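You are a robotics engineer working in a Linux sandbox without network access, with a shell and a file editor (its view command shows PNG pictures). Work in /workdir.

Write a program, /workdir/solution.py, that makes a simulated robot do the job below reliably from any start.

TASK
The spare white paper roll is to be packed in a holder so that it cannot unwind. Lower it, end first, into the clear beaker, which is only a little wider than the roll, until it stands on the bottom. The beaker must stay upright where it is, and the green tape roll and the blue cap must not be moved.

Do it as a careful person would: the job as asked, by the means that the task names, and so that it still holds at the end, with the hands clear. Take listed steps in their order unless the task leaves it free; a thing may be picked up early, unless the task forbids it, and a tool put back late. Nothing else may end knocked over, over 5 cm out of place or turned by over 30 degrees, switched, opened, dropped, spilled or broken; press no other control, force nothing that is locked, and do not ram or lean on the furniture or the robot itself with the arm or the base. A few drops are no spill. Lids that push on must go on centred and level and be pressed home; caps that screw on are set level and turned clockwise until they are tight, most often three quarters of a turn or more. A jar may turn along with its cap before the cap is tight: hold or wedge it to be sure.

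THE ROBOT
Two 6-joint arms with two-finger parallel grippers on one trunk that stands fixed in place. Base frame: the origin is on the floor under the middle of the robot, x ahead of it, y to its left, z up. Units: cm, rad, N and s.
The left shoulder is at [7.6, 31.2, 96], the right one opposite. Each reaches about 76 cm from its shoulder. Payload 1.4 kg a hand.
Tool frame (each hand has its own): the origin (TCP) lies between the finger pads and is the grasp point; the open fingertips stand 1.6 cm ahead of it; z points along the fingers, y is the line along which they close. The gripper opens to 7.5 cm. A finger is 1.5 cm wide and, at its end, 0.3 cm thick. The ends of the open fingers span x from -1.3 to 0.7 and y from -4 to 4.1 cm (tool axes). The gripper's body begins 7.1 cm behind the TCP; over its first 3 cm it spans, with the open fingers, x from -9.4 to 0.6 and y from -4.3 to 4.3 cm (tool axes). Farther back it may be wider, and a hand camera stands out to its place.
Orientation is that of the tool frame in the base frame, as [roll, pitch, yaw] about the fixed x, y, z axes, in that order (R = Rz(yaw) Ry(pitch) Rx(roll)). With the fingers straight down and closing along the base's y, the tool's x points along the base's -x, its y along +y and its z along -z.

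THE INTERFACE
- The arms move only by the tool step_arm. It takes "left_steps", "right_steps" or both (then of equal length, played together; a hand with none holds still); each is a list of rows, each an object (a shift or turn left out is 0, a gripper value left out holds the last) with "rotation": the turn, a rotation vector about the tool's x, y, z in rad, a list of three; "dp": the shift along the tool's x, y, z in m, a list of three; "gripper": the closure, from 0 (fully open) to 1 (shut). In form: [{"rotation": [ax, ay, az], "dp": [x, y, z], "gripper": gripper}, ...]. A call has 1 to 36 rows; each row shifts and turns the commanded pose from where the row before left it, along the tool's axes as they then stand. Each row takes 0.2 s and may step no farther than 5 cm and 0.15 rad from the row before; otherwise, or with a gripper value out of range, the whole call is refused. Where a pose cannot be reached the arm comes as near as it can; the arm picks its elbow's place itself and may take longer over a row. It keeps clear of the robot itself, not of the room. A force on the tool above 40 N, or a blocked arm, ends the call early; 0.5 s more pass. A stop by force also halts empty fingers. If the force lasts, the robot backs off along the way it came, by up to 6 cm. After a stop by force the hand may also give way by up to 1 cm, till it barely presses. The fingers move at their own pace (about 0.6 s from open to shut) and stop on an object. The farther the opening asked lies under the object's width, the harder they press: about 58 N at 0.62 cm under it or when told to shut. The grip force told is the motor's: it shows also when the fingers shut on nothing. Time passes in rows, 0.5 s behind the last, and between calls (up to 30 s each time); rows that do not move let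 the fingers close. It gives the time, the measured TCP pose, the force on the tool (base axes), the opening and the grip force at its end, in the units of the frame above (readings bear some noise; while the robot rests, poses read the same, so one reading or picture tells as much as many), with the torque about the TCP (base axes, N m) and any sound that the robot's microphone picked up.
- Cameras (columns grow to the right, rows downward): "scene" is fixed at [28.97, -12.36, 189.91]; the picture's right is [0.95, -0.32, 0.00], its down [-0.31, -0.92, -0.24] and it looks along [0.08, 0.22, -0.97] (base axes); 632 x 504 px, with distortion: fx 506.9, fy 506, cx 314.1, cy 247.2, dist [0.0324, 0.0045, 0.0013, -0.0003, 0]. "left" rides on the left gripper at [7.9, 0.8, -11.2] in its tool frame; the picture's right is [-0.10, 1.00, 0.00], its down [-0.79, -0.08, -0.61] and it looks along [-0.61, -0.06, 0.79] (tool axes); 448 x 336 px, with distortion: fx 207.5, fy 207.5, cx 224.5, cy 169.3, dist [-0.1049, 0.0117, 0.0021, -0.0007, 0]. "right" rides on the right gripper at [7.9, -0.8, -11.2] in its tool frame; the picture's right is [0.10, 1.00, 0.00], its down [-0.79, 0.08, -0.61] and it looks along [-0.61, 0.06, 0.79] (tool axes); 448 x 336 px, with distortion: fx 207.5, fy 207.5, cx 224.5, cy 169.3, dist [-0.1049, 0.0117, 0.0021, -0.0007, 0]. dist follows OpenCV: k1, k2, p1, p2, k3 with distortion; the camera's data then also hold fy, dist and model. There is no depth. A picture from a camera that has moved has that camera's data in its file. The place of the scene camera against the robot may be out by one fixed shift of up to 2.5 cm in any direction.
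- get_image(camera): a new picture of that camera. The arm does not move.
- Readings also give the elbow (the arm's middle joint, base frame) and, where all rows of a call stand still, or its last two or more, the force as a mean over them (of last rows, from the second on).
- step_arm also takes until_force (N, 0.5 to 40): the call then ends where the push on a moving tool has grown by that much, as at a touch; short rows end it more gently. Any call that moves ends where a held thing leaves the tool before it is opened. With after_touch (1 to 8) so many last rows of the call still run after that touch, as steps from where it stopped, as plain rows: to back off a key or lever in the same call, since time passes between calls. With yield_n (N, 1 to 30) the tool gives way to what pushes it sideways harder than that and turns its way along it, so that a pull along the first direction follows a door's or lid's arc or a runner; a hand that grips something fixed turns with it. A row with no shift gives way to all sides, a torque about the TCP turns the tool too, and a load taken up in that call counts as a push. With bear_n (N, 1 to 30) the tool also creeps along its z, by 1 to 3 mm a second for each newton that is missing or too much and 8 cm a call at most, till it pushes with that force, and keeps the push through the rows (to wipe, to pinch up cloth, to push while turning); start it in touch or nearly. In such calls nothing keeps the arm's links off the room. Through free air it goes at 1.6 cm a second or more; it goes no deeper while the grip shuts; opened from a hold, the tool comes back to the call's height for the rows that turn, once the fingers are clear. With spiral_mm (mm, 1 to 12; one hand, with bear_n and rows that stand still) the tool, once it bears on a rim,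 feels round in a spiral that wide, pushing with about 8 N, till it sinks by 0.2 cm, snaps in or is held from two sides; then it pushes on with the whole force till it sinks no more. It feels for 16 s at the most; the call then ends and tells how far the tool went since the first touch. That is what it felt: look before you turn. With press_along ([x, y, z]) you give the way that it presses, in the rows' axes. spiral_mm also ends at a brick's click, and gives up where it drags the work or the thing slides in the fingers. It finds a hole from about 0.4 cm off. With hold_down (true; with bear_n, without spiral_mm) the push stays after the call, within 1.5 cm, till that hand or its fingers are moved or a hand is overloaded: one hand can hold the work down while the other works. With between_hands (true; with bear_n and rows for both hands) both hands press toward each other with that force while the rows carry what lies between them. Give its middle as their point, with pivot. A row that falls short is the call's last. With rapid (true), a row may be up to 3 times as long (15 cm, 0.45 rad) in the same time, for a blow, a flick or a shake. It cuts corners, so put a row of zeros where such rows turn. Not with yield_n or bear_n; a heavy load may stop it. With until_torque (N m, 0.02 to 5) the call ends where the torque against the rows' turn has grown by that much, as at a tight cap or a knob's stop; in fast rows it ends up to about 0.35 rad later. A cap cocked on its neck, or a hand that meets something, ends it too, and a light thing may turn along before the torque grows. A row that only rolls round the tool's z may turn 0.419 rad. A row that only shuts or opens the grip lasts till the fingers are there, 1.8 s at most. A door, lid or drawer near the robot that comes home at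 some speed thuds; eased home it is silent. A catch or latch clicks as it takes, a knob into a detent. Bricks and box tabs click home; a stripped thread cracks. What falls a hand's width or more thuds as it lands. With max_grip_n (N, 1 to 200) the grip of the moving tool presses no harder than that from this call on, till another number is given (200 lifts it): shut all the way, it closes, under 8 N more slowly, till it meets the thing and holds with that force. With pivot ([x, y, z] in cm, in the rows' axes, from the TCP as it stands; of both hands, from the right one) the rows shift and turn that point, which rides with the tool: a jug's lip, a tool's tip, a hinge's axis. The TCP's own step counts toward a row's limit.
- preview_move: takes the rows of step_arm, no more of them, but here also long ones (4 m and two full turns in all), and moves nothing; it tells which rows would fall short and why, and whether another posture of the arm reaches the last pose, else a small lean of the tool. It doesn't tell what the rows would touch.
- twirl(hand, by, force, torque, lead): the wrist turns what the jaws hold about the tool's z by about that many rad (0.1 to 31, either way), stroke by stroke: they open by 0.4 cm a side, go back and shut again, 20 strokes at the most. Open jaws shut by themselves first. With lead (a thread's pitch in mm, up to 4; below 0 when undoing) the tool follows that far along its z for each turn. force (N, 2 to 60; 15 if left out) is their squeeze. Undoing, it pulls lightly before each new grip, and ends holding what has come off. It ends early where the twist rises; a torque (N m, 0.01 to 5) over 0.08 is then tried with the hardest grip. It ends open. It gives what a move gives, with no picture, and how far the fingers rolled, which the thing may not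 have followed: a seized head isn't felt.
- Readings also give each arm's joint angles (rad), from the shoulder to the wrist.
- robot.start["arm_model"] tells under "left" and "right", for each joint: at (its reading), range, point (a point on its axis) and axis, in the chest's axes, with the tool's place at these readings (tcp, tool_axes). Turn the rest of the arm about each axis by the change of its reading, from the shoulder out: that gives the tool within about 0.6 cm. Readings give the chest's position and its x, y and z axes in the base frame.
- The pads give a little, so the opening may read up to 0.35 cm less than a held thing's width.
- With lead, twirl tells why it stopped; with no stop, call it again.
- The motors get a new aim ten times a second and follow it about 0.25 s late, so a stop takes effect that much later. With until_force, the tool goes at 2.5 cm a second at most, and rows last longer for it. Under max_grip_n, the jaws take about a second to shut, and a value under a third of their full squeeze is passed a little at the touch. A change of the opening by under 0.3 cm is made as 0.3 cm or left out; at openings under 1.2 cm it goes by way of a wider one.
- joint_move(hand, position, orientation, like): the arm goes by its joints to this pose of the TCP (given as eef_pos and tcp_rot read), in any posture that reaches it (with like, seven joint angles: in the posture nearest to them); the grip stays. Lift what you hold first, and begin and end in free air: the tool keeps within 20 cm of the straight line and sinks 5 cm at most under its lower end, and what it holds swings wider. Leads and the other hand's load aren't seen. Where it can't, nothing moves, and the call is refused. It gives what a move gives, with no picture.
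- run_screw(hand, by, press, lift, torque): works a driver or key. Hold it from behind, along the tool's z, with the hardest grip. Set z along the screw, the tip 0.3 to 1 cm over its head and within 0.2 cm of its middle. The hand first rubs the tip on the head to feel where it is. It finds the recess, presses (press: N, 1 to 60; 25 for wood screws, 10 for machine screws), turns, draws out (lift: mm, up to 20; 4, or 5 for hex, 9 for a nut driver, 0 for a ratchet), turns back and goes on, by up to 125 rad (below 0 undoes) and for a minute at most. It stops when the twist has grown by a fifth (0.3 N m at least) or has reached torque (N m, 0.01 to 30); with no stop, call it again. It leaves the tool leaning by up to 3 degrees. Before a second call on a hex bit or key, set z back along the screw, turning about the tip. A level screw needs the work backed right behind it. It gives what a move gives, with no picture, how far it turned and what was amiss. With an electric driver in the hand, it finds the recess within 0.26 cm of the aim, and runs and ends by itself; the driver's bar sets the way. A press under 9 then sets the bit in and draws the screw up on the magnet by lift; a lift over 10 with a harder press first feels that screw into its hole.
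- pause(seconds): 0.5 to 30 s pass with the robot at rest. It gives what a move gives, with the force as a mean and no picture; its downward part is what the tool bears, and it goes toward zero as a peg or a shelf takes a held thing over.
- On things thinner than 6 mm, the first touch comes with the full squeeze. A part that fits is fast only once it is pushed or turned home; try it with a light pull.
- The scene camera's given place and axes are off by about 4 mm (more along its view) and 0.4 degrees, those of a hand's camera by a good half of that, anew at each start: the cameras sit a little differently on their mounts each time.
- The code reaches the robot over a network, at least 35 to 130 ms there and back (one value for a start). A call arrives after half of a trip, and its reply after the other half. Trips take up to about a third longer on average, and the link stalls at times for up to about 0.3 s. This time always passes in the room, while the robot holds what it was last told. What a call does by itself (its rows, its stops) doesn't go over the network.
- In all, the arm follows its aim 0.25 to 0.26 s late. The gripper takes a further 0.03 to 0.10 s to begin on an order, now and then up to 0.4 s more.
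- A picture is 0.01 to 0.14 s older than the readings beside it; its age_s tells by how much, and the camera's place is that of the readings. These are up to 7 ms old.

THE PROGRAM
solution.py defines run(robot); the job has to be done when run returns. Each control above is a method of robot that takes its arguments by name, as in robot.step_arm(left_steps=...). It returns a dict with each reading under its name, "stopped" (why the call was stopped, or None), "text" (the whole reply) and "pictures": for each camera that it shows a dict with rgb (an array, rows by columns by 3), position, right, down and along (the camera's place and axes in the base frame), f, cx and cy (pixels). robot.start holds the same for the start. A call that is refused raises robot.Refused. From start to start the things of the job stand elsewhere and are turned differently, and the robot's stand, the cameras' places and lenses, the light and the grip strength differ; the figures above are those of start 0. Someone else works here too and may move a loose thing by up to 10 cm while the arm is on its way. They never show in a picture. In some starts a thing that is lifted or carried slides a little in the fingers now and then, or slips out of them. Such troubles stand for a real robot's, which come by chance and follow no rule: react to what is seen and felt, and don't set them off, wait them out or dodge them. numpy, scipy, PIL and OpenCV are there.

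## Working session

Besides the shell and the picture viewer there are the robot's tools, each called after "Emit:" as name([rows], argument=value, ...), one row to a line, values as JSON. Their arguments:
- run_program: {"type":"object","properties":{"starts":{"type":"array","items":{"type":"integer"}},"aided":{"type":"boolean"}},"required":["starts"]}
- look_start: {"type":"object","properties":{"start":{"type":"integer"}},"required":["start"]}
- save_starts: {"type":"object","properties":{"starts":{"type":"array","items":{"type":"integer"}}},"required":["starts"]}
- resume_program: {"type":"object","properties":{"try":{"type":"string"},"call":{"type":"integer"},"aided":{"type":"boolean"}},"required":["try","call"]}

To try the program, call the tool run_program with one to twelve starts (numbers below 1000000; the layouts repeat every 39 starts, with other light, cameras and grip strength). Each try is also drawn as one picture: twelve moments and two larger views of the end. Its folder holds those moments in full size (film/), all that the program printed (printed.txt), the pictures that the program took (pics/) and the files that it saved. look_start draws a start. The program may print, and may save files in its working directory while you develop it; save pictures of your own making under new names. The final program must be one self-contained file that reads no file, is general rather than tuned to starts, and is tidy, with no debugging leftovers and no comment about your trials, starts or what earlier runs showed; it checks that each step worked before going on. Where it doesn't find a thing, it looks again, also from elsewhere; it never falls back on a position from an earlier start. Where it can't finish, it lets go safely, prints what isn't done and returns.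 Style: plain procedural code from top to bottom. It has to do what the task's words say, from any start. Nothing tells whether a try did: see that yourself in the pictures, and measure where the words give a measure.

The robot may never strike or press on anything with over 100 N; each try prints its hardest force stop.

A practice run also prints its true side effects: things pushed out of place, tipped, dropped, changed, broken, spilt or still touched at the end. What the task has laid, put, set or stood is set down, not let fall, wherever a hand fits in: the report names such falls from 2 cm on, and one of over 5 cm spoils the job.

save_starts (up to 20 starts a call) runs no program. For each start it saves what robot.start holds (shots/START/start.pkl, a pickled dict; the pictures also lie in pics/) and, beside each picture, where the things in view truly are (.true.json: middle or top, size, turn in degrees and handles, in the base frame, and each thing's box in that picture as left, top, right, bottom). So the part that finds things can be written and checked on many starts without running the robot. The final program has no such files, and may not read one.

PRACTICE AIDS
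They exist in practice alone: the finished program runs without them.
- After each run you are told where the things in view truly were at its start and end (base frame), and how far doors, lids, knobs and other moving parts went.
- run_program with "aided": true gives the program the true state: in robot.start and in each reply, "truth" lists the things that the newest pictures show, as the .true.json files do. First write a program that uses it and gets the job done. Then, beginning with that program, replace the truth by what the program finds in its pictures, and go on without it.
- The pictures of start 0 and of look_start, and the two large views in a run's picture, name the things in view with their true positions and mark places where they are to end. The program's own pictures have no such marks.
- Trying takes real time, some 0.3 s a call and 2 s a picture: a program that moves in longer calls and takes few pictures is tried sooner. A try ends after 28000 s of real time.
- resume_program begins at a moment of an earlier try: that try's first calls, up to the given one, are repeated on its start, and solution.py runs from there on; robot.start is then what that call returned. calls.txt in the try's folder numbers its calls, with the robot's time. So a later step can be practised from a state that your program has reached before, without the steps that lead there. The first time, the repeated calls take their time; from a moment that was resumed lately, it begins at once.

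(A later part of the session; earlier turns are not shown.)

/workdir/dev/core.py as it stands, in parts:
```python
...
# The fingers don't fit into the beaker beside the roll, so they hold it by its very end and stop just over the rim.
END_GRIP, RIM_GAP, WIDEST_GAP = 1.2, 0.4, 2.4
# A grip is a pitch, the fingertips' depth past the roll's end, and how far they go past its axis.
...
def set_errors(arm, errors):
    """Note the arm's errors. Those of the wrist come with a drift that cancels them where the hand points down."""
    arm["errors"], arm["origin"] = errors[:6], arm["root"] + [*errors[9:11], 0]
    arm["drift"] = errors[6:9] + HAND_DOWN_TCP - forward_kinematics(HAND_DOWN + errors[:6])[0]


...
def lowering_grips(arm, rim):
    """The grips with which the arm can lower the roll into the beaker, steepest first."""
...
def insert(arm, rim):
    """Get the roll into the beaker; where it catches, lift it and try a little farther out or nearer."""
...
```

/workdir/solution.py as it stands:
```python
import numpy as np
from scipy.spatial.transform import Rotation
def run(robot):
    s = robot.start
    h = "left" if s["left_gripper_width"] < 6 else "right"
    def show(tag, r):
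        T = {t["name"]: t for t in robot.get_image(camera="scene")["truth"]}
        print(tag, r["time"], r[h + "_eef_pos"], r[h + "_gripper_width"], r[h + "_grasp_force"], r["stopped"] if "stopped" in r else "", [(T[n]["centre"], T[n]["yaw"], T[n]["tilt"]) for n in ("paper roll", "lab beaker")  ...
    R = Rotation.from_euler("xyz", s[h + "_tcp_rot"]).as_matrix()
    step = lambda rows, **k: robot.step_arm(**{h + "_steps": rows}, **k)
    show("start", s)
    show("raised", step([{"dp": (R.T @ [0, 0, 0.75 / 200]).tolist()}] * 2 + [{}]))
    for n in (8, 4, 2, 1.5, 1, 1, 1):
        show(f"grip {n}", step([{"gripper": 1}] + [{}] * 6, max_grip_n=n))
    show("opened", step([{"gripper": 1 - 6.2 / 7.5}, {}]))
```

Emit:
resume_program(try="038_start1036", call=128, aided=true)

```text
start 1036: the program ran to its end; ended at 412 s after 19 calls; force stops 0; side effects: none; picture: runs/057_start1036/film.png
truly, at the start (base frame, cm): paper roll middle [65.4, 19.4, 92.8], turned 120.0 degrees; lab beaker middle [76.2, -3.2, 94.7], turned 55.0 degrees; insulating tape middle [85.6, 22.8, 90.9], turned -118.0 degrees; cap middle [75.5, 26.5, 91.3], turned -90.0 degrees
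truly, at the end (base frame, cm): paper roll middle [76.4, -3.3, 93.2], turned 73.0 degrees; lab beaker middle [76.2, -3.2, 94.7], turned 55.0 degrees; insulating tape middle [85.6, 22.8, 90.9], turned -118.0 degrees; cap middle [75.5, 26.5, 91.3], turned -90.0 degrees
start 390.9 [74.69, -3.21, 102.52] 5.38 54.9 None [([76.4, -3.2, 97.8], 73.0, 180), ([76.2, -3.2, 94.7], 55.0, 0)]
raised 392.2 [74.64, -3.19, 102.81] 5.38 54.3 None [([76.4, -3.2, 98.1], 73.0, 180), ([76.2, -3.2, 94.7], 55.0, 0)]
grip 8 394.3 [74.65, -3.2, 102.85] 5.45 8.8 None [([76.4, -3.2, 98.2], 73.0, 180), ([76.2, -3.2, 94.7], 55.0, 0)]
grip 4 396.4 [74.63, -3.22, 102.92] 5.45 6.0 None [([76.3, -3.3, 98.2], 73.0, 180), ([76.2, -3.2, 94.7], 55.0, 0)]
grip 2 398.6 [74.63, -3.22, 102.95] 5.45 6.1 None [([76.3, -3.3, 98.3], 73.0, 180), ([76.2, -3.2, 94.7], 55.0, 0)]
grip 1.5 400.7 [74.64, -3.23, 102.96] 5.47 5.4 None [([76.3, -3.3, 98.3], 73.0, 180), ([76.2, -3.2, 94.7], 55.0, 0)]
grip 1 403.6 [74.63, -3.2, 103.06] 5.47 5.2 None [([76.3, -3.3, 98.4], 73.0, 180), ([76.2, -3.2, 94.7], 55.0, 0)]
grip 1 407.6 [74.69, -3.29, 103.36] 5.47 5.2 None [([76.4, -3.3, 98.7], 73.0, 179), ([76.2, -3.2, 94.7], 55.0, 0)]
grip 1 410.2 [74.64, -3.26, 103.39] 5.47 5.4 None [([76.4, -3.3, 98.8], 73.0, 180), ([76.2, -3.2, 94.7], 55.0, 0)]
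opened 411.5 [74.68, -3.25, 103.74] 6.17 0.1 None [([76.4, -3.3, 93.2], 73.0, 180), ([76.2, -3.2, 94.7], 55.0, 0)]
```

Emit:
resume_program(try="038_start1031", call=68, aided=true)

```text
start 1031: the program ran to its end; ended at 218 s after 19 calls; force stops 0; side effects: none; picture: runs/058_start1031/film.png
truly, at the start (base frame, cm): paper roll middle [58.2, 21.4, 92.8], turned -84.0 degrees; lab beaker middle [57.8, 9.8, 94.7], turned -163.0 degrees; insulating tape middle [48.9, 28.5, 90.9], turned 115.0 degrees; cap middle [51.0, 41.5, 91.3], turned -90.0 degrees; blue crate middle [55.5, -43.5, 95.2], turned -90.0 degrees
truly, at the end (base frame, cm): paper roll middle [57.3, 9.6, 93.2], turned -97.0 degrees; lab beaker middle [57.8, 9.8, 94.7], turned -163.0 degrees; insulating tape middle [48.9, 28.5, 90.9], turned 115.0 degrees; cap middle [51.0, 41.5, 91.3], turned -90.0 degrees; blue crate middle [55.5, -43.5, 95.2], turned -90.0 degrees
start 199.0 [57.31, 9.99, 101.0] 5.36 54.9 None [([57.4, 9.6, 98.0], -96.0, 1), ([57.8, 9.8, 94.7], -163.0, 0)]
raised 200.2 [57.32, 10.0, 101.43] 5.36 55.1 None [([57.4, 9.6, 98.5], -96.0, 1), ([57.8, 9.8, 94.7], -163.0, 0)]
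grip 8 202.3 [57.32, 10.0, 101.48] 5.43 9.9 None [([57.4, 9.6, 98.5], -97.0, 1), ([57.8, 9.8, 94.7], -163.0, 0)]
grip 4 204.4 [57.29, 10.01, 101.5] 5.47 6.3 None [([57.4, 9.6, 98.5], -97.0, 1), ([57.8, 9.8, 94.7], -163.0, 0)]
grip 2 206.5 [57.29, 10.01, 101.53] 5.47 6.5 None [([57.4, 9.6, 98.6], -97.0, 1), ([57.8, 9.8, 94.7], -163.0, 0)]
grip 1.5 208.5 [57.28, 10.0, 101.55] 5.47 6.3 None [([57.4, 9.6, 98.6], -97.0, 1), ([57.8, 9.8, 94.7], -163.0, 0)]
grip 1 211.4 [57.2, 9.95, 101.78] 5.47 5.8 None [([57.4, 9.6, 98.8], -97.0, 1), ([57.8, 9.8, 94.7], -163.0, 0)]
grip 1 214.0 [57.26, 10.0, 101.81] 5.47 5.7 None [([57.4, 9.7, 98.9], -96.0, 1), ([57.8, 9.8, 94.7], -163.0, 0)]
grip 1 216.6 [57.25, 10.11, 101.96] 5.47 5.4 None [([57.4, 9.7, 99.1], -96.0, 1), ([57.8, 9.8, 94.7], -163.0, 0)]
opened 217.9 [57.27, 9.98, 102.05] 6.16 0.0 None [([57.3, 9.6, 93.2], -97.0, 0), ([57.8, 9.8, 94.7], -163.0, 0)]
```

```bash
cd /workdir && cat > dev/stub.py <<'E'
def run(robot):
    s = robot.start
    h = "left" if s["left_gripper_width"] < 6 else "right"
    for k in s:
        if k.startswith(h) and any(w in k for w in ("eef", "force", "width", "joint")): print(k, s[k], end="; ")
    print()
    for t in robot.get_image(camera="scene")["truth"]:
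        if t["name"] in ("paper roll", "lab beaker"): print(t["name"], t["centre"], t["yaw"], t["tilt"])
E
cp dev/stub.py solution.py
```

```text
(no output)
```

Emit:
resume_program(try="038_start1036", call=90, aided=true)

```text
start 1036: the program ran to its end; ended at 293 s after 1 calls; force stops 0; side effects: roll is still touched; picture: runs/059_start1036/film.png
truly, at the start (base frame, cm): paper roll middle [65.4, 19.4, 92.8], turned 120.0 degrees; lab beaker middle [76.2, -3.2, 94.7], turned 55.0 degrees; insulating tape middle [85.6, 22.8, 90.9], turned -118.0 degrees; cap middle [75.5, 26.5, 91.3], turned -90.0 degrees
truly, at the end (base frame, cm): paper roll middle [76.2, -3.2, 104.2], turned 74.0 degrees; lab beaker middle [76.2, -3.2, 94.7], turned 55.0 degrees; insulating tape middle [85.6, 22.8, 90.9], turned -118.0 degrees; cap middle [75.5, 26.5, 91.3], turned -90.0 degrees
right_eef_pos [74.56, -2.89, 108.8]; right_force [-9.3, -3.5, -2.9]; right_gripper_width 5.4; right_grasp_force 55.0; right_joint angles [0.379, 1.068, 0.0, 0.536, -0.003, 1.56, -0.079]; right joints allow a turn about the tool's z of [2.094, -1.92]; 
paper roll [76.2, -3.2, 104.2] 74.0 178
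lab beaker [76.2, -3.2, 94.7] 55.0 0
```

Emit:
resume_program(try="038_start1036", call=91, aided=true)

```text
start 1036: the program ran to its end; ended at 294 s after 1 calls; force stops 0; side effects: roll is still touched; picture: runs/060_start1036/film.png
truly, at the start (base frame, cm): paper roll middle [65.4, 19.4, 92.8], turned 120.0 degrees; lab beaker middle [76.2, -3.2, 94.7], turned 55.0 degrees; insulating tape middle [85.6, 22.8, 90.9], turned -118.0 degrees; cap middle [75.5, 26.5, 91.3], turned -90.0 degrees
truly, at the end (base frame, cm): paper roll middle [76.1, -3.3, 102.0], turned 74.0 degrees; lab beaker middle [76.2, -3.2, 94.7], turned 55.0 degrees; insulating tape middle [85.6, 22.8, 90.9], turned -118.0 degrees; cap middle [75.5, 26.5, 91.3], turned -90.0 degrees
right_eef_pos [74.6, -2.9, 106.01]; right_force [-14.1, -5.3, -4.9]; right_gripper_width 5.4; right_grasp_force 55.0; right_joint angles [0.379, 1.082, 0.0, 0.567, 0.012, 1.56, -0.079]; right joints allow a turn about the tool's z of [2.094, -1.92]; 
paper roll [76.1, -3.3, 101.8] 74.0 179
lab beaker [76.2, -3.2, 94.7] 55.0 0
```

Emit:
resume_program(try="038_start1036", call=92, aided=true)

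```text
start 1036: the program ran to its end; ended at 295 s after 1 calls; force stops 0; side effects: roll is still touched; picture: runs/061_start1036/film.png
truly, at the start (base frame, cm): paper roll middle [65.4, 19.4, 92.8], turned 120.0 degrees; lab beaker middle [76.2, -3.2, 94.7], turned 55.0 degrees; insulating tape middle [85.6, 22.8, 90.9], turned -118.0 degrees; cap middle [75.5, 26.5, 91.3], turned -90.0 degrees
truly, at the end (base frame, cm): paper roll middle [76.1, -3.3, 102.1], turned 74.0 degrees; lab beaker middle [76.2, -3.2, 94.7], turned 55.0 degrees; insulating tape middle [85.6, 22.8, 90.9], turned -118.0 degrees; cap middle [75.5, 26.5, 91.3], turned -90.0 degrees
right_eef_pos [74.58, -2.92, 106.76]; right_force [-5.3, -2.6, -2.6]; right_mean force [-5.84, -2.28, -2.44]; right_gripper_width 5.4; right_grasp_force 54.9; right_joint angles [0.379, 1.079, 0.0, 0.553, 0.014, 1.56, -0.079]; 
paper roll [76.1, -3.3, 102.1] 74.0 179
lab beaker [76.2, -3.2, 94.7] 55.0 0
```

Emit:
resume_program(try="038_start1036", call=115, aided=true)

```text
start 1036: the program ran to its end; ended at 374 s after 1 calls; force stops 0; side effects: roll is still touched; picture: runs/062_start1036/film.png
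truly, at the start (base frame, cm): paper roll middle [65.4, 19.4, 92.8], turned 120.0 degrees; lab beaker middle [76.2, -3.2, 94.7], turned 55.0 degrees; insulating tape middle [85.6, 22.8, 90.9], turned -118.0 degrees; cap middle [75.5, 26.5, 91.3], turned -90.0 degrees
truly, at the end (base frame, cm): paper roll middle [76.2, -3.2, 103.4], turned 74.0 degrees; lab beaker middle [76.2, -3.2, 94.7], turned 55.0 degrees; insulating tape middle [85.6, 22.8, 90.9], turned -118.0 degrees; cap middle [75.5, 26.5, 91.3], turned -90.0 degrees
right_eef_pos [74.61, -2.88, 108.07]; right_force [6.1, 2.6, 1.4]; right_gripper_width 5.38; right_grasp_force 54.9; right_joint angles [0.379, 1.068, 0.0, 0.555, -0.012, 1.559, -0.072]; right joints allow a turn about the tool's z of [2.094, -1.92]; 
paper roll [76.2, -3.2, 103.4] 74.0 178
lab beaker [76.2, -3.2, 94.7] 55.0 0
```

```bash
cd /workdir && sed -i 's/^END_GRIP, RIM_GAP, WIDEST_GAP = 1.2, 0.4, 2.4/END_GRIP, RIM_GAP, WIDEST_GAP = 1.2, 0.7, 2.4/' dev/core.py && cp dev/core.py solution.py && diff dev/core_v8.py solution.py
cat > dev/q48.py <<'E'
import sys;sys.path.insert(0,'dev')
import core,core_v8,numpy as np
for m in (core_v8,core):
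    arm={"root":m.ROOT*[1,-1,1],"side":-1}
    m.set_errors(arm,0*m.ERROR_SPREAD)
    out=[]
    for d in np.arange(70,80,0.5):
        rim=np.array([6+d*np.cos(.3),-30+d*np.sin(.3),99.5]);g=m.lowering_grips(arm,rim)
        out.append((float(d),g[0] if g else None))
    print(m.__name__,out)
E
python3 dev/q48.py
```

```text
50c50
< END_GRIP, RIM_GAP, WIDEST_GAP = 1.2, 0.4, 2.4
---
> END_GRIP, RIM_GAP, WIDEST_GAP = 1.2, 0.7, 2.4
Traceback (most recent call last):
  File "/workdir/dev/q48.py", line 8, in <module>
    rim=np.array([6+d*np.cos(.3),-30+d*np.sin(.3),99.5]);g=m.lowering_grips(arm,rim)
                                                           ~~~~~~~~~~~~~~~~^^^^^^^^^
  File "/workdir/dev/core_v8.py", line 687, in lowering_grips
    grips += [grip for grip in flat if lowering_pose(arm, planned_hold(grip), rim + 0.3 * outward(arm, rim), RIM_GAP)]
                                       ~~~~~~~~~~~~~^^^^^^^^^^^^^^^^^^^^^^^^^^^^^^^^^^^^^^^^^^^^^^^^^^^^^^^^^^^^^^^^^
  File "/workdir/dev/core_v8.py", line 666, in lowering_pose
    if abs(ahead) < 0.31 and reachable(arm, position, axes) and lowest_point(arm, position, axes) > BENCH_Z:
                                                                ~~~~~~~~~~~~^^^^^^^^^^^^^^^^^^^^^
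  File "/workdir/dev/core_v8.py", line 367, in lowest_point
    balls = np.vstack([HAND_BALLS, [*arm["held"][0], 3.5]]) if arm["held"] else HAND_BALLS
                                                               ~~~^^^^^^^^
KeyError: 'held'
```

Emit:
run_program(starts=[1038,1039,1040,1041,1042,1043,1044,1045,1046,1047,1048,1049])

```text
start 1038: the program ran to its end; ended at 389 s after 128 calls; force stops 0; side effects: none; picture: runs/063_start1038/film.png
truly, at the start (base frame, cm): paper roll middle [59.2, 35.7, 92.8], turned -138.0 degrees; lab beaker middle [51.4, 16.2, 94.7], turned 147.0 degrees; insulating tape middle [73.7, 27.5, 90.9], turned -125.0 degrees; cap middle [58.0, 45.1, 91.3], turned -90.0 degrees; blue crate middle [55.5, -48.5, 95.2], turned -90.0 degrees
truly, at the end (base frame, cm): paper roll middle [51.2, 16.4, 93.2], turned -163.0 degrees; lab beaker middle [51.4, 16.2, 94.7], turned 147.0 degrees; insulating tape middle [73.7, 27.5, 90.9], turned -125.0 degrees; cap middle [58.0, 45.1, 91.3], turned -90.0 degrees; blue crate middle [55.5, -48.5, 95.2], turned -90.0 degrees
Trouble: the left arm was stopped: stopped in row 6 (left hand): the held thing left the tool; the commanded pose is now the measured one.
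Done: the roll stands on the bottom of the beaker.

start 1039: the program ran to its end; ended at 398 s after 123 calls; force stops 0; side effects: none; picture: runs/063_start1039/film.png
truly, at the start (base frame, cm): paper roll middle [71.4, 19.6, 92.8], turned 44.0 degrees; lab beaker middle [54.6, -3.4, 94.7], turned 121.0 degrees; insulating tape middle [74.4, 33.4, 90.9], turned -73.0 degrees; cap middle [58.0, 29.6, 91.3], turned -90.0 degrees; blue crate middle [55.5, -48.5, 95.2], turned -90.0 degrees
truly, at the end (base frame, cm): paper roll middle [54.5, -2.9, 93.2], turned 17.0 degrees; lab beaker middle [54.6, -3.3, 94.7], turned 121.0 degrees; insulating tape middle [74.4, 33.4, 90.9], turned -73.0 degrees; cap middle [58.0, 29.6, 91.3], turned -90.0 degrees; blue crate middle [55.5, -48.5, 95.2], turned -90.0 degrees
Trouble: the left arm was stopped: stopped in row 6 (left hand): the held thing left the tool; the commanded pose is now the measured one.
Done: the roll stands on the bottom of the beaker.

start 1040: the program ran to its end; ended at 225 s after 75 calls; force stops 0; side effects: none; picture: runs/063_start1040/film.png
truly, at the start (base frame, cm): paper roll middle [63.4, 30.4, 92.8], turned -142.0 degrees; lab beaker middle [59.6, 8.6, 94.7], turned 84.0 degrees; insulating tape middle [80.9, 21.8, 90.9], turned -171.0 degrees; cap middle [74.3, 31.5, 91.3], turned -90.0 degrees; blue crate middle [60.5, -53.5, 95.2], turned -90.0 degrees
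truly, at the end (base frame, cm): paper roll middle [59.6, 8.8, 93.2], turned -164.0 degrees; lab beaker middle [59.6, 8.6, 94.7], turned 84.0 degrees; insulating tape middle [80.9, 21.8, 90.9], turned -171.0 degrees; cap middle [74.3, 31.5, 91.3], turned -90.0 degrees; blue crate middle [60.5, -53.5, 95.2], turned -90.0 degrees
Done: the roll stands on the bottom of the beaker.

start 1041: the program ran to its end; ended at 312 s after 108 calls; force stops 0; side effects: none; picture: runs/063_start1041/film.png
truly, at the start (base frame, cm): paper roll middle [55.1, 11.8, 92.8], turned 44.0 degrees; lab beaker middle [61.5, 1.7, 94.7], turned -97.0 degrees; insulating tape middle [65.4, 13.7, 90.9], turned -68.0 degrees; cap middle [58.0, 24.5, 91.3], turned -90.0 degrees; blue crate middle [55.5, -48.5, 95.2], turned -90.0 degrees
truly, at the end (base frame, cm): paper roll middle [61.6, 1.3, 93.2], turned 146.0 degrees; lab beaker middle [61.5, 1.7, 94.7], turned -97.0 degrees; insulating tape middle [65.4, 13.7, 90.9], turned -68.0 degrees; cap middle [58.0, 24.5, 91.3], turned -90.0 degrees; blue crate middle [55.5, -48.5, 95.2], turned -90.0 degrees
Done: the roll stands on the bottom of the beaker.

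start 1042: the program ran to its end; ended at 346 s after 121 calls; force stops 0; side effects: none; picture: runs/063_start1042/film.png
truly, at the start (base frame, cm): paper roll middle [59.3, 30.2, 92.8], turned 102.0 degrees; lab beaker middle [77.3, -0.2, 94.7], turned -118.0 degrees; insulating tape middle [80.6, 35.1, 90.9], turned 146.0 degrees; cap middle [68.0, 29.4, 91.3], turned -90.0 degrees; blue crate middle [65.5, -48.5, 95.2], turned -90.0 degrees
truly, at the end (base frame, cm): paper roll middle [77.4, -0.5, 93.2], turned 102.0 degrees; lab beaker middle [77.3, -0.2, 94.7], turned -118.0 degrees; insulating tape middle [80.6, 35.1, 90.9], turned 146.0 degrees; cap middle [68.0, 29.4, 91.3], turned -90.0 degrees; blue crate middle [65.5, -48.5, 95.2], turned -90.0 degrees
Done: the roll stands on the bottom of the beaker.

start 1043: the program ran to its end; ended at 301 s after 100 calls; force stops 0; side effects: none; picture: runs/063_start1043/film.png
truly, at the start (base frame, cm): paper roll middle [58.6, 15.3, 92.8], turned 143.0 degrees; lab beaker middle [59.2, -6.4, 94.7], turned -27.0 degrees; insulating tape middle [70.4, 34.0, 90.9], turned -98.0 degrees; cap middle [55.0, 31.5, 91.3], turned -90.0 degrees; blue crate middle [60.5, -53.5, 95.2], turned -90.0 degrees
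truly, at the end (base frame, cm): paper roll middle [59.4, -6.6, 93.2], turned 45.0 degrees; lab beaker middle [59.2, -6.4, 94.7], turned -27.0 degrees; insulating tape middle [70.4, 34.0, 90.9], turned -98.0 degrees; cap middle [55.0, 31.5, 91.3], turned -90.0 degrees; blue crate middle [60.5, -53.5, 95.2], turned -90.0 degrees
Done: the roll stands on the bottom of the beaker.

start 1044: the program ran to its end; ended at 526 s after 179 calls; force stops 0; side effects: none; picture: runs/063_start1044/film.png
truly, at the start (base frame, cm): paper roll middle [65.8, 23.6, 92.8], turned -87.0 degrees; lab beaker middle [73.3, -3.1, 94.7], turned -15.0 degrees; insulating tape middle [73.9, 30.4, 90.9], turned -94.0 degrees; cap middle [64.4, 31.5, 91.3], turned -90.0 degrees; blue crate middle [55.5, -53.5, 95.2], turned -90.0 degrees
truly, at the end (base frame, cm): paper roll middle [73.3, -2.9, 93.2], turned -79.0 degrees; lab beaker middle [73.3, -3.1, 94.7], turned -15.0 degrees; insulating tape middle [73.9, 30.4, 90.9], turned -94.0 degrees; cap middle [64.4, 31.5, 91.3], turned -90.0 degrees; blue crate middle [55.5, -53.5, 95.2], turned -90.0 degrees
Trouble: the left arm was stopped: stopped in row 6 (left hand): the held thing left the tool; the commanded pose is now the measured one.
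Done: the roll stands on the bottom of the beaker.

start 1045: the program ran to its end; ended at 249 s after 79 calls; force stops 0; side effects: none; picture: runs/063_start1045/film.png
truly, at the start (base frame, cm): paper roll middle [59.7, 6.1, 92.8], turned -144.0 degrees; lab beaker middle [49.7, -3.3, 94.7], turned 172.0 degrees; insulating tape middle [73.4, 11.7, 90.9], turned 83.0 degrees; cap middle [58.0, 24.2, 91.3], turned -90.0 degrees; blue crate middle [55.5, -48.5, 95.2], turned -90.0 degrees
truly, at the end (base frame, cm): paper roll middle [49.7, -3.3, 93.2], turned -158.0 degrees; lab beaker middle [49.7, -3.3, 94.7], turned 172.0 degrees; insulating tape middle [73.4, 11.7, 90.9], turned 83.0 degrees; cap middle [58.0, 24.2, 91.3], turned -90.0 degrees; blue crate middle [55.5, -48.5, 95.2], turned -90.0 degrees
Done: the roll stands on the bottom of the beaker.

start 1046: the program ran to its end; ended at 477 s after 152 calls; force stops 0; side effects: none; picture: runs/063_start1046/film.png
truly, at the start (base frame, cm): paper roll middle [49.5, 5.7, 92.8], turned 61.0 degrees; lab beaker middle [58.4, -9.9, 94.7], turned -54.0 degrees; insulating tape middle [67.0, 21.4, 90.9], turned 161.0 degrees; cap middle [58.0, 17.3, 91.3], turned -90.0 degrees; blue crate middle [55.5, -48.5, 95.2], turned -90.0 degrees
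truly, at the end (base frame, cm): paper roll middle [58.3, -9.8, 93.2], turned 111.0 degrees; lab beaker middle [58.4, -9.9, 94.7], turned -55.0 degrees; insulating tape middle [67.0, 21.4, 90.9], turned 161.0 degrees; cap middle [58.0, 17.3, 91.3], turned -90.0 degrees; blue crate middle [55.5, -48.5, 95.2], turned -90.0 degrees
Trouble: the left arm was stopped: stopped in row 7 (left hand): the held thing left the tool; the commanded pose is now the measured one.
Done: the roll stands on the bottom of the beaker.

start 1047: the program ran to its end; ended at 233 s after 79 calls; force stops 0; side effects: none; picture: runs/063_start1047/film.png
truly, at the start (base frame, cm): paper roll middle [63.3, 21.3, 92.8], turned -5.0 degrees; lab beaker middle [61.3, 3.7, 94.7], turned -164.0 degrees; insulating tape middle [75.3, 29.2, 90.9], turned 161.0 degrees; cap middle [57.7, 41.5, 91.3], turned -90.0 degrees; blue crate middle [60.5, -43.5, 95.2], turned -90.0 degrees
truly, at the end (base frame, cm): paper roll middle [61.2, 3.8, 93.2], turned -22.0 degrees; lab beaker middle [61.3, 3.7, 94.7], turned -164.0 degrees; insulating tape middle [75.3, 29.2, 90.9], turned 161.0 degrees; cap middle [57.7, 41.5, 91.3], turned -90.0 degrees; blue crate middle [60.5, -43.5, 95.2], turned -90.0 degrees
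Done: the roll stands on the bottom of the beaker.

start 1048: the program ran to its end; ended at 480 s after 152 calls; force stops 0; side effects: none; picture: runs/063_start1048/film.png
truly, at the start (base frame, cm): paper roll middle [58.1, 14.3, 92.8], turned 30.0 degrees; lab beaker middle [62.3, -7.1, 94.7], turned 139.0 degrees; insulating tape middle [66.6, 30.6, 90.9], turned -112.0 degrees; cap middle [58.0, 30.3, 91.3], turned -90.0 degrees; blue crate middle [55.5, -48.5, 95.2], turned -90.0 degrees
truly, at the end (base frame, cm): paper roll middle [62.5, -7.0, 93.2], turned 157.0 degrees; lab beaker middle [62.4, -7.1, 94.7], turned 139.0 degrees; insulating tape middle [66.6, 30.6, 90.9], turned -112.0 degrees; cap middle [58.0, 30.3, 91.3], turned -90.0 degrees; blue crate middle [55.5, -48.5, 95.2], turned -90.0 degrees
Trouble: the left arm was stopped: stopped in row 6 (left hand): the held thing left the tool; the commanded pose is now the measured one.
Done: the roll stands on the bottom of the beaker.

start 1049: the program ran to its end; ended at 224 s after 77 calls; force stops 0; side effects: none; picture: runs/063_start1049/film.png
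truly, at the start (base frame, cm): paper roll middle [51.2, 23.6, 92.8], turned -80.0 degrees; lab beaker middle [60.1, 19.0, 94.7], turned 169.0 degrees; insulating tape middle [65.9, 36.9, 90.9], turned -71.0 degrees; cap middle [58.0, 36.1, 91.3], turned -90.0 degrees; blue crate middle [55.5, -53.5, 95.2], turned -90.0 degrees
truly, at the end (base frame, cm): paper roll middle [59.9, 19.1, 93.2], turned -84.0 degrees; lab beaker middle [60.1, 19.0, 94.7], turned 169.0 degrees; insulating tape middle [65.9, 36.9, 90.9], turned -71.0 degrees; cap middle [58.0, 36.1, 91.3], turned -90.0 degrees; blue crate middle [55.5, -53.5, 95.2], turned -90.0 degrees
Done: the roll stands on the bottom of the beaker.
```

Emit:
run_program(starts=[1050,1051,1052,1053,1054,1055,1056,1057,1058,1059,1060,1061])

```text
start 1050: the program ran to its end; ended at 224 s after 76 calls; force stops 0; side effects: none; picture: runs/064_start1050/film.png
truly, at the start (base frame, cm): paper roll middle [64.0, 24.5, 92.8], turned -125.0 degrees; lab beaker middle [53.6, 15.6, 94.7], turned -28.0 degrees; insulating tape middle [76.4, 32.4, 90.9], turned 99.0 degrees; cap middle [66.4, 36.5, 91.3], turned -90.0 degrees; blue crate middle [60.5, -48.5, 95.2], turned -90.0 degrees
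truly, at the end (base frame, cm): paper roll middle [53.9, 15.6, 93.2], turned -106.0 degrees; lab beaker middle [53.6, 15.6, 94.7], turned -28.0 degrees; insulating tape middle [76.4, 32.4, 90.9], turned 99.0 degrees; cap middle [66.4, 36.5, 91.3], turned -90.0 degrees; blue crate middle [60.5, -48.5, 95.2], turned -90.0 degrees
Done: the roll stands on the bottom of the beaker.

start 1051: the program ran to its end; ended at 305 s after 100 calls; force stops 0; side effects: none; picture: runs/064_start1051/film.png
truly, at the start (base frame, cm): paper roll middle [53.8, 28.9, 92.8], turned -106.0 degrees; lab beaker middle [68.5, -15.3, 94.7], turned 15.0 degrees; insulating tape middle [76.9, 22.6, 90.9], turned -39.0 degrees; cap middle [63.0, 26.3, 91.3], turned -90.0 degrees
truly, at the end (base frame, cm): paper roll middle [68.5, -15.5, 93.2], turned -63.0 degrees; lab beaker middle [68.5, -15.3, 94.7], turned 15.0 degrees; insulating tape middle [76.9, 22.6, 90.9], turned -39.0 degrees; cap middle [63.0, 26.3, 91.3], turned -90.0 degrees; blue crate middle [60.5, -63.5, 95.2], turned -90.0 degrees
Done: the roll stands on the bottom of the beaker.

start 1052: the program ran to its end; ended at 318 s after 108 calls; force stops 0; side effects: none; picture: runs/064_start1052/film.png
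truly, at the start (base frame, cm): paper roll middle [55.4, 15.9, 92.8], turned 119.0 degrees; lab beaker middle [62.3, 1.7, 94.7], turned -127.0 degrees; insulating tape middle [74.7, 33.1, 90.9], turned 134.0 degrees; cap middle [56.9, 36.5, 91.3], turned -90.0 degrees; blue crate middle [60.5, -48.5, 95.2], turned -90.0 degrees
truly, at the end (base frame, cm): paper roll middle [62.1, 1.4, 93.2], turned 75.0 degrees; lab beaker middle [62.3, 1.7, 94.7], turned -127.0 degrees; insulating tape middle [74.7, 33.1, 90.9], turned 134.0 degrees; cap middle [56.9, 36.5, 91.3], turned -90.0 degrees; blue crate middle [60.5, -48.5, 95.2], turned -90.0 degrees
Done: the roll stands on the bottom of the beaker.

start 1053: the program ran to its end; ended at 221 s after 75 calls; force stops 0; side effects: none; picture: runs/064_start1053/film.png
truly, at the start (base frame, cm): paper roll middle [59.7, 26.0, 92.8], turned -17.0 degrees; lab beaker middle [51.4, 14.1, 94.7], turned -42.0 degrees; insulating tape middle [65.8, 38.9, 90.9], turned 159.0 degrees; cap middle [58.0, 40.0, 91.3], turned -90.0 degrees; blue crate middle [55.5, -53.5, 95.2], turned -90.0 degrees
truly, at the end (base frame, cm): paper roll middle [51.9, 14.1, 93.2], turned -32.0 degrees; lab beaker middle [51.5, 14.1, 94.7], turned -42.0 degrees; insulating tape middle [65.8, 38.9, 90.9], turned 159.0 degrees; cap middle [58.0, 40.0, 91.3], turned -90.0 degrees; blue crate middle [55.5, -53.5, 95.2], turned -90.0 degrees
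Done: the roll stands on the bottom of the beaker.

start 1054: the program ran to its end; ended at 330 s after 105 calls; force stops 0; side effects: none; picture: runs/064_start1054/film.png
truly, at the start (base frame, cm): paper roll middle [68.6, 13.3, 92.8], turned 155.0 degrees; lab beaker middle [69.1, -7.9, 94.7], turned -24.0 degrees; insulating tape middle [74.9, 22.5, 90.9], turned -165.0 degrees; cap middle [73.5, 31.5, 91.3], turned -90.0 degrees; blue crate middle [60.5, -53.5, 95.2], turned -90.0 degrees
truly, at the end (base frame, cm): paper roll middle [69.4, -7.9, 93.2], turned 29.0 degrees; lab beaker middle [69.1, -7.9, 94.7], turned -24.0 degrees; insulating tape middle [74.9, 22.5, 90.9], turned -165.0 degrees; cap middle [73.5, 31.5, 91.3], turned -90.0 degrees; blue crate middle [60.5, -53.5, 95.2], turned -90.0 degrees
Done: the roll stands on the bottom of the beaker.

start 1055: the program ran to its end; ended at 309 s after 102 calls; force stops 0; side effects: none; picture: runs/064_start1055/film.png
truly, at the start (base frame, cm): paper roll middle [55.2, 20.2, 92.8], turned 53.0 degrees; lab beaker middle [64.2, 1.2, 94.7], turned 41.0 degrees; insulating tape middle [76.2, 29.3, 90.9], turned -66.0 degrees; cap middle [54.6, 36.5, 91.3], turned -90.0 degrees; blue crate middle [60.5, -48.5, 95.2], turned -90.0 degrees
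truly, at the end (base frame, cm): paper roll middle [64.2, 1.6, 93.2], turned 144.0 degrees; lab beaker middle [64.2, 1.2, 94.7], turned 41.0 degrees; insulating tape middle [76.2, 29.3, 90.9], turned -66.0 degrees; cap middle [54.6, 36.5, 91.3], turned -90.0 degrees; blue crate middle [60.5, -48.5, 95.2], turned -90.0 degrees
Done: the roll stands on the bottom of the beaker.

start 1056: the program ran to its end; ended at 328 s after 107 calls; force stops 0; side effects: none; picture: runs/064_start1056/film.png
truly, at the start (base frame, cm): paper roll middle [50.7, 15.8, 92.8], turned -145.0 degrees; lab beaker middle [69.4, 3.3, 94.7], turned 62.0 degrees; insulating tape middle [73.8, 31.9, 90.9], turned 117.0 degrees; cap middle [58.0, 31.8, 91.3], turned -90.0 degrees; blue crate middle [55.5, -48.5, 95.2], turned -90.0 degrees
truly, at the end (base frame, cm): paper roll middle [69.5, 3.5, 93.2], turned -27.0 degrees; lab beaker middle [69.4, 3.3, 94.7], turned 62.0 degrees; insulating tape middle [73.8, 31.9, 90.9], turned 117.0 degrees; cap middle [58.0, 31.8, 91.3], turned -90.0 degrees; blue crate middle [55.5, -48.5, 95.2], turned -90.0 degrees
Done: the roll stands on the bottom of the beaker.

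start 1057: the program ran to its end; ended at 221 s after 76 calls; force stops 0; side effects: none; picture: runs/064_start1057/film.png
truly, at the start (base frame, cm): paper roll middle [57.1, 34.0, 92.8], turned 52.0 degrees; lab beaker middle [54.9, 16.1, 94.7], turned 179.0 degrees; insulating tape middle [73.6, 26.3, 90.9], turned -96.0 degrees; cap middle [58.0, 45.0, 91.3], turned -90.0 degrees; blue crate middle [55.5, -48.5, 95.2], turned -90.0 degrees
truly, at the end (base frame, cm): paper roll middle [54.8, 16.2, 93.2], turned 31.0 degrees; lab beaker middle [54.9, 16.1, 94.7], turned 179.0 degrees; insulating tape middle [73.6, 26.3, 90.9], turned -96.0 degrees; cap middle [58.0, 45.0, 91.3], turned -90.0 degrees; blue crate middle [55.5, -48.5, 95.2], turned -90.0 degrees
Done: the roll stands on the bottom of the beaker.

start 1058: the program ran to its end; ended at 492 s after 149 calls; force stops 0; side effects: none; picture: runs/064_start1058/film.png
truly, at the start (base frame, cm): paper roll middle [56.8, 10.0, 92.8], turned 115.0 degrees; lab beaker middle [63.0, -2.4, 94.7], turned -171.0 degrees; insulating tape middle [80.8, 14.9, 90.9], turned -134.0 degrees; cap middle [63.0, 24.3, 91.3], turned -90.0 degrees; blue crate middle [60.5, -43.5, 95.2], turned -90.0 degrees
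truly, at the end (base frame, cm): paper roll middle [62.7, -2.4, 93.2], turned 69.0 degrees; lab beaker middle [63.0, -2.4, 94.7], turned -171.0 degrees; insulating tape middle [80.8, 14.9, 90.9], turned -134.0 degrees; cap middle [63.0, 24.3, 91.3], turned -90.0 degrees; blue crate middle [60.5, -43.5, 95.2], turned -90.0 degrees
Trouble: the left arm was stopped: stopped in row 7 (left hand): the held thing left the tool; the commanded pose is now the measured one.
Done: the roll stands on the bottom of the beaker.

start 1059: the program ran to its end; ended at 311 s after 100 calls; force stops 0; side effects: none; picture: runs/064_start1059/film.png
truly, at the start (base frame, cm): paper roll middle [57.4, 24.4, 92.8], turned 58.0 degrees; lab beaker middle [66.2, -2.9, 94.7], turned -34.0 degrees; insulating tape middle [74.9, 21.8, 90.9], turned 27.0 degrees; cap middle [67.0, 36.5, 91.3], turned -90.0 degrees; blue crate middle [55.5, -48.5, 95.2], turned -90.0 degrees
truly, at the end (base frame, cm): paper roll middle [66.4, -3.2, 93.2], turned 138.0 degrees; lab beaker middle [66.2, -2.9, 94.7], turned -34.0 degrees; insulating tape middle [74.9, 21.8, 90.9], turned 27.0 degrees; cap middle [67.0, 36.5, 91.3], turned -90.0 degrees; blue crate middle [55.5, -48.5, 95.2], turned -90.0 degrees
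Done: the roll stands on the bottom of the beaker.

start 1060: the program ran to its end; ended at 310 s after 98 calls; force stops 0; side effects: none; picture: runs/064_start1060/film.png
truly, at the start (base frame, cm): paper roll middle [69.5, 15.9, 92.8], turned -2.0 degrees; lab beaker middle [58.2, -3.0, 94.7], turned 10.0 degrees; insulating tape middle [74.2, 2.6, 90.9], turned 149.0 degrees; cap middle [63.0, 15.6, 91.3], turned -90.0 degrees; blue crate middle [60.5, -53.5, 95.2], turned -90.0 degrees
truly, at the end (base frame, cm): paper roll middle [58.7, -3.0, 93.2], turned -163.0 degrees; lab beaker middle [58.2, -3.0, 94.7], turned 10.0 degrees; insulating tape middle [74.2, 2.6, 90.9], turned 149.0 degrees; cap middle [63.0, 15.6, 91.3], turned -90.0 degrees; blue crate middle [60.5, -53.5, 95.2], turned -90.0 degrees
Done: the roll stands on the bottom of the beaker.

start 1061: the program ran to its end; ended at 235 s after 74 calls; force stops 0; side effects: none; picture: runs/064_start1061/film.png
truly, at the start (base frame, cm): paper roll middle [51.6, 33.7, 92.8], turned 116.0 degrees; lab beaker middle [49.3, 2.9, 94.7], turned -116.0 degrees; insulating tape middle [58.2, 22.9, 90.9], turned -95.0 degrees; cap middle [51.0, 41.5, 91.3], turned -90.0 degrees; blue crate middle [55.5, -43.5, 95.2], turned -90.0 degrees
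truly, at the end (base frame, cm): paper roll middle [49.2, 2.7, 93.2], turned 79.0 degrees; lab beaker middle [49.3, 2.9, 94.7], turned -116.0 degrees; insulating tape middle [58.2, 22.9, 90.9], turned -95.0 degrees; cap middle [51.0, 41.5, 91.3], turned -90.0 degrees; blue crate middle [55.5, -43.5, 95.2], turned -90.0 degrees
Done: the roll stands on the bottom of the beaker.
```

Emit:
run_program(starts=[1062,1063,1064,1065,1066,1067,1068,1069,1070,1071,1072,1073])

```text
start 1062: the program ran to its end; ended at 486 s after 155 calls; force stops 0; side effects: none; picture: runs/065_start1062/film.png
truly, at the start (base frame, cm): paper roll middle [60.8, 15.7, 92.8], turned 52.0 degrees; lab beaker middle [64.7, 1.8, 94.7], turned 55.0 degrees; insulating tape middle [79.7, 28.8, 90.9], turned -172.0 degrees; cap middle [63.0, 26.3, 91.3], turned -90.0 degrees; blue crate middle [60.6, -43.5, 95.2], turned -90.0 degrees
truly, at the end (base frame, cm): paper roll middle [64.9, 1.8, 93.2], turned 151.0 degrees; lab beaker middle [64.7, 1.8, 94.7], turned 55.0 degrees; insulating tape middle [79.7, 28.8, 90.9], turned -172.0 degrees; cap middle [63.0, 26.3, 91.3], turned -90.0 degrees; blue crate middle [60.6, -43.5, 95.2], turned -90.0 degrees
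Trouble: the left arm was stopped: stopped in row 6 (left hand): the held thing left the tool; the commanded pose is now the measured one.
Done: the roll stands on the bottom of the beaker.

start 1063: the program ran to its end; ended at 442 s after 134 calls; force stops 0; side effects: none; picture: runs/065_start1063/film.png
truly, at the start (base frame, cm): paper roll middle [52.8, 24.9, 92.8], turned 8.0 degrees; lab beaker middle [49.4, -4.3, 94.7], turned 154.0 degrees; insulating tape middle [71.2, 15.8, 90.9], turned 158.0 degrees; cap middle [58.0, 33.2, 91.3], turned -90.0 degrees; blue crate middle [55.5, -48.5, 95.2], turned -90.0 degrees
truly, at the end (base frame, cm): paper roll middle [49.6, -4.2, 93.2], turned -33.0 degrees; lab beaker middle [49.5, -4.3, 94.7], turned 154.0 degrees; insulating tape middle [71.2, 15.8, 90.9], turned 158.0 degrees; cap middle [58.0, 33.2, 91.3], turned -90.0 degrees; blue crate middle [55.5, -48.5, 95.2], turned -90.0 degrees
Trouble: the left arm was stopped: stopped in row 7 (left hand): the held thing left the tool; the commanded pose is now the measured one.
Done: the roll stands on the bottom of the beaker.

start 1064: the program ran to its end; ended at 325 s after 107 calls; force stops 0; side effects: none; picture: runs/065_start1064/film.png
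truly, at the start (base frame, cm): paper roll middle [65.1, 12.1, 92.8], turned -41.0 degrees; lab beaker middle [71.3, -11.2, 94.7], turned -62.0 degrees; insulating tape middle [77.5, 12.4, 90.9], turned -87.0 degrees; cap middle [68.0, 21.2, 91.3], turned -90.0 degrees
truly, at the end (base frame, cm): paper roll middle [71.6, -11.2, 93.2], turned -136.0 degrees; lab beaker middle [71.3, -11.2, 94.7], turned -62.0 degrees; insulating tape middle [77.5, 12.4, 90.9], turned -87.0 degrees; cap middle [68.0, 21.2, 91.3], turned -90.0 degrees
Done: the roll stands on the bottom of the beaker.

start 1065: the program ran to its end; ended at 340 s after 116 calls; force stops 0; side effects: none; picture: runs/065_start1065/film.png
truly, at the start (base frame, cm): paper roll middle [61.0, 14.4, 92.8], turned -151.0 degrees; lab beaker middle [78.0, -4.1, 94.7], turned -27.0 degrees; insulating tape middle [78.5, 9.8, 90.9], turned -14.0 degrees; cap middle [73.0, 21.5, 91.3], turned -90.0 degrees; blue crate middle [60.5, -63.5, 95.2], turned -90.0 degrees
truly, at the end (base frame, cm): paper roll middle [78.2, -4.3, 93.2], turned -25.0 degrees; lab beaker middle [78.0, -4.1, 94.7], turned -27.0 degrees; insulating tape middle [78.5, 9.8, 90.9], turned -14.0 degrees; cap middle [73.0, 21.5, 91.3], turned -90.0 degrees; blue crate middle [60.5, -63.5, 95.2], turned -90.0 degrees
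Done: the roll stands on the bottom of the beaker.

start 1066: the program ran to its end; ended at 324 s after 107 calls; force stops 0; side effects: none; picture: runs/065_start1066/film.png
truly, at the start (base frame, cm): paper roll middle [66.3, 14.5, 92.8], turned -103.0 degrees; lab beaker middle [68.0, -16.9, 94.7], turned -124.0 degrees; insulating tape middle [66.7, 3.7, 90.9], turned -72.0 degrees; cap middle [59.9, 21.5, 91.3], turned -90.0 degrees
truly, at the end (base frame, cm): paper roll middle [68.1, -16.8, 93.2], turned -79.0 degrees; lab beaker middle [68.0, -16.9, 94.7], turned -124.0 degrees; insulating tape middle [66.7, 3.7, 90.9], turned -72.0 degrees; cap middle [59.9, 21.5, 91.3], turned -90.0 degrees; blue crate middle [60.5, -63.5, 95.2], turned -90.0 degrees
Trouble at the beaker: the right hand doesn't get to its place.
Done: the roll stands on the bottom of the beaker.

start 1067: the program ran to its end; ended at 561 s after 189 calls; force stops 0; side effects: none; picture: runs/065_start1067/film.png
truly, at the start (base frame, cm): paper roll middle [59.8, 20.6, 92.8], turned 103.0 degrees; lab beaker middle [80.3, -8.6, 94.7], turned -115.0 degrees; insulating tape middle [80.6, 25.4, 90.9], turned 169.0 degrees; cap middle [68.5, 21.5, 91.3], turned -90.0 degrees
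truly, at the end (base frame, cm): paper roll middle [80.1, -8.6, 93.2], turned 79.0 degrees; lab beaker middle [80.3, -8.6, 94.7], turned -115.0 degrees; insulating tape middle [80.6, 25.4, 90.9], turned 169.0 degrees; cap middle [68.5, 21.5, 91.3], turned -90.0 degrees; blue crate middle [60.5, -63.5, 95.2], turned -90.0 degrees
Trouble: the left arm was stopped: stopped in row 7 (left hand): the held thing left the tool; the commanded pose is now the measured one.
Done: the roll stands on the bottom of the beaker.

start 1068: the program ran to its end; ended at 313 s after 101 calls; force stops 0; side effects: none; picture: runs/065_start1068/film.png
truly, at the start (base frame, cm): paper roll middle [55.4, 9.9, 92.8], turned 153.0 degrees; lab beaker middle [66.6, 3.6, 94.7], turned 15.0 degrees; insulating tape middle [75.3, 17.3, 90.9], turned 80.0 degrees; cap middle [63.0, 26.4, 91.3], turned -90.0 degrees; blue crate middle [60.5, -53.5, 95.2], turned -90.0 degrees
truly, at the end (base frame, cm): paper roll middle [67.1, 3.8, 93.2], turned 34.0 degrees; lab beaker middle [66.7, 3.6, 94.7], turned 15.0 degrees; insulating tape middle [75.3, 17.3, 90.9], turned 80.0 degrees; cap middle [63.0, 26.4, 91.3], turned -90.0 degrees; blue crate middle [60.5, -53.5, 95.2], turned -90.0 degrees
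Done: the roll stands on the bottom of the beaker.

start 1069: the program ran to its end; ended at 500 s after 162 calls; force stops 0; side effects: none; picture: runs/065_start1069/film.png
truly, at the start (base frame, cm): paper roll middle [60.8, 28.9, 92.8], turned -161.0 degrees; lab beaker middle [67.0, -5.9, 94.7], turned -58.0 degrees; insulating tape middle [74.6, 37.0, 90.9], turned 100.0 degrees; cap middle [67.0, 36.5, 91.3], turned -90.0 degrees; blue crate middle [55.5, -48.5, 95.2], turned -90.0 degrees
truly, at the end (base frame, cm): paper roll middle [67.0, -6.4, 93.2], turned -4.0 degrees; lab beaker middle [67.0, -6.0, 94.7], turned -58.0 degrees; insulating tape middle [74.6, 37.0, 90.9], turned 100.0 degrees; cap middle [67.0, 36.5, 91.3], turned -90.0 degrees; blue crate middle [55.5, -48.5, 95.2], turned -90.0 degrees
Trouble: the left arm was stopped: stopped in row 8 (left hand): the held thing left the tool; the commanded pose is now the measured one.
Done: the roll stands on the bottom of the beaker.

start 1070: the program ran to its end; ended at 237 s after 77 calls; force stops 0; side effects: none; picture: runs/065_start1070/film.png
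truly, at the start (base frame, cm): paper roll middle [58.2, 21.4, 92.8], turned -84.0 degrees; lab beaker middle [57.8, 9.8, 94.7], turned -163.0 degrees; insulating tape middle [48.9, 28.5, 90.9], turned 115.0 degrees; cap middle [51.0, 41.5, 91.3], turned -90.0 degrees; blue crate middle [55.5, -43.5, 95.2], turned -90.0 degrees
truly, at the end (base frame, cm): paper roll middle [57.6, 9.8, 93.2], turned -96.0 degrees; lab beaker middle [57.8, 9.8, 94.7], turned -163.0 degrees; insulating tape middle [48.9, 28.5, 90.9], turned 115.0 degrees; cap middle [51.0, 41.5, 91.3], turned -90.0 degrees; blue crate middle [55.5, -43.5, 95.2], turned -90.0 degrees
Done: the roll stands on the bottom of the beaker.

start 1071: the program ran to its end; ended at 337 s after 111 calls; force stops 0; side effects: none; picture: runs/065_start1071/film.png
truly, at the start (base frame, cm): paper roll middle [53.9, 12.9, 92.8], turned -42.0 degrees; lab beaker middle [71.4, 1.2, 94.7], turned -145.0 degrees; insulating tape middle [71.5, 29.8, 90.9], turned 15.0 degrees; cap middle [63.0, 23.1, 91.3], turned -90.0 degrees; blue crate middle [60.5, -43.5, 95.2], turned -90.0 degrees
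truly, at the end (base frame, cm): paper roll middle [71.3, 1.3, 93.2], turned -133.0 degrees; lab beaker middle [71.5, 1.4, 94.7], turned -148.0 degrees; insulating tape middle [71.5, 29.8, 90.9], turned 15.0 degrees; cap middle [63.0, 23.1, 91.3], turned -90.0 degrees; blue crate middle [60.5, -43.5, 95.2], turned -90.0 degrees
Done: the roll stands on the bottom of the beaker.

start 1072: the program ran to its end; ended at 338 s after 109 calls; force stops 0; side effects: none; picture: runs/065_start1072/film.png
truly, at the start (base frame, cm): paper roll middle [65.9, 24.8, 92.8], turned -131.0 degrees; lab beaker middle [67.5, 5.6, 94.7], turned 153.0 degrees; insulating tape middle [74.7, 25.4, 90.9], turned -176.0 degrees; cap middle [67.8, 36.5, 91.3], turned -90.0 degrees; blue crate middle [55.5, -48.5, 95.2], turned -90.0 degrees
truly, at the end (base frame, cm): paper roll middle [67.2, 5.5, 93.2], turned -23.0 degrees; lab beaker middle [67.5, 5.6, 94.7], turned 153.0 degrees; insulating tape middle [74.7, 25.4, 90.9], turned -176.0 degrees; cap middle [67.8, 36.5, 91.3], turned -90.0 degrees; blue crate middle [55.5, -48.5, 95.2], turned -90.0 degrees
Done: the roll stands on the bottom of the beaker.

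start 1073: the program ran to its end; ended at 332 s after 105 calls; force stops 0; side effects: none; picture: runs/065_start1073/film.png
truly, at the start (base frame, cm): paper roll middle [61.8, 8.4, 92.8], turned 8.0 degrees; lab beaker middle [79.8, -7.6, 94.7], turned 26.0 degrees; insulating tape middle [76.0, 13.9, 90.9], turned 164.0 degrees; cap middle [68.0, 27.7, 91.3], turned -90.0 degrees
truly, at the end (base frame, cm): paper roll middle [80.2, -7.3, 93.2], turned 173.0 degrees; lab beaker middle [79.8, -7.6, 94.7], turned 26.0 degrees; insulating tape middle [76.0, 13.9, 90.9], turned 164.0 degrees; cap middle [68.0, 27.7, 91.3], turned -90.0 degrees
Done: the roll stands on the bottom of the beaker.
```

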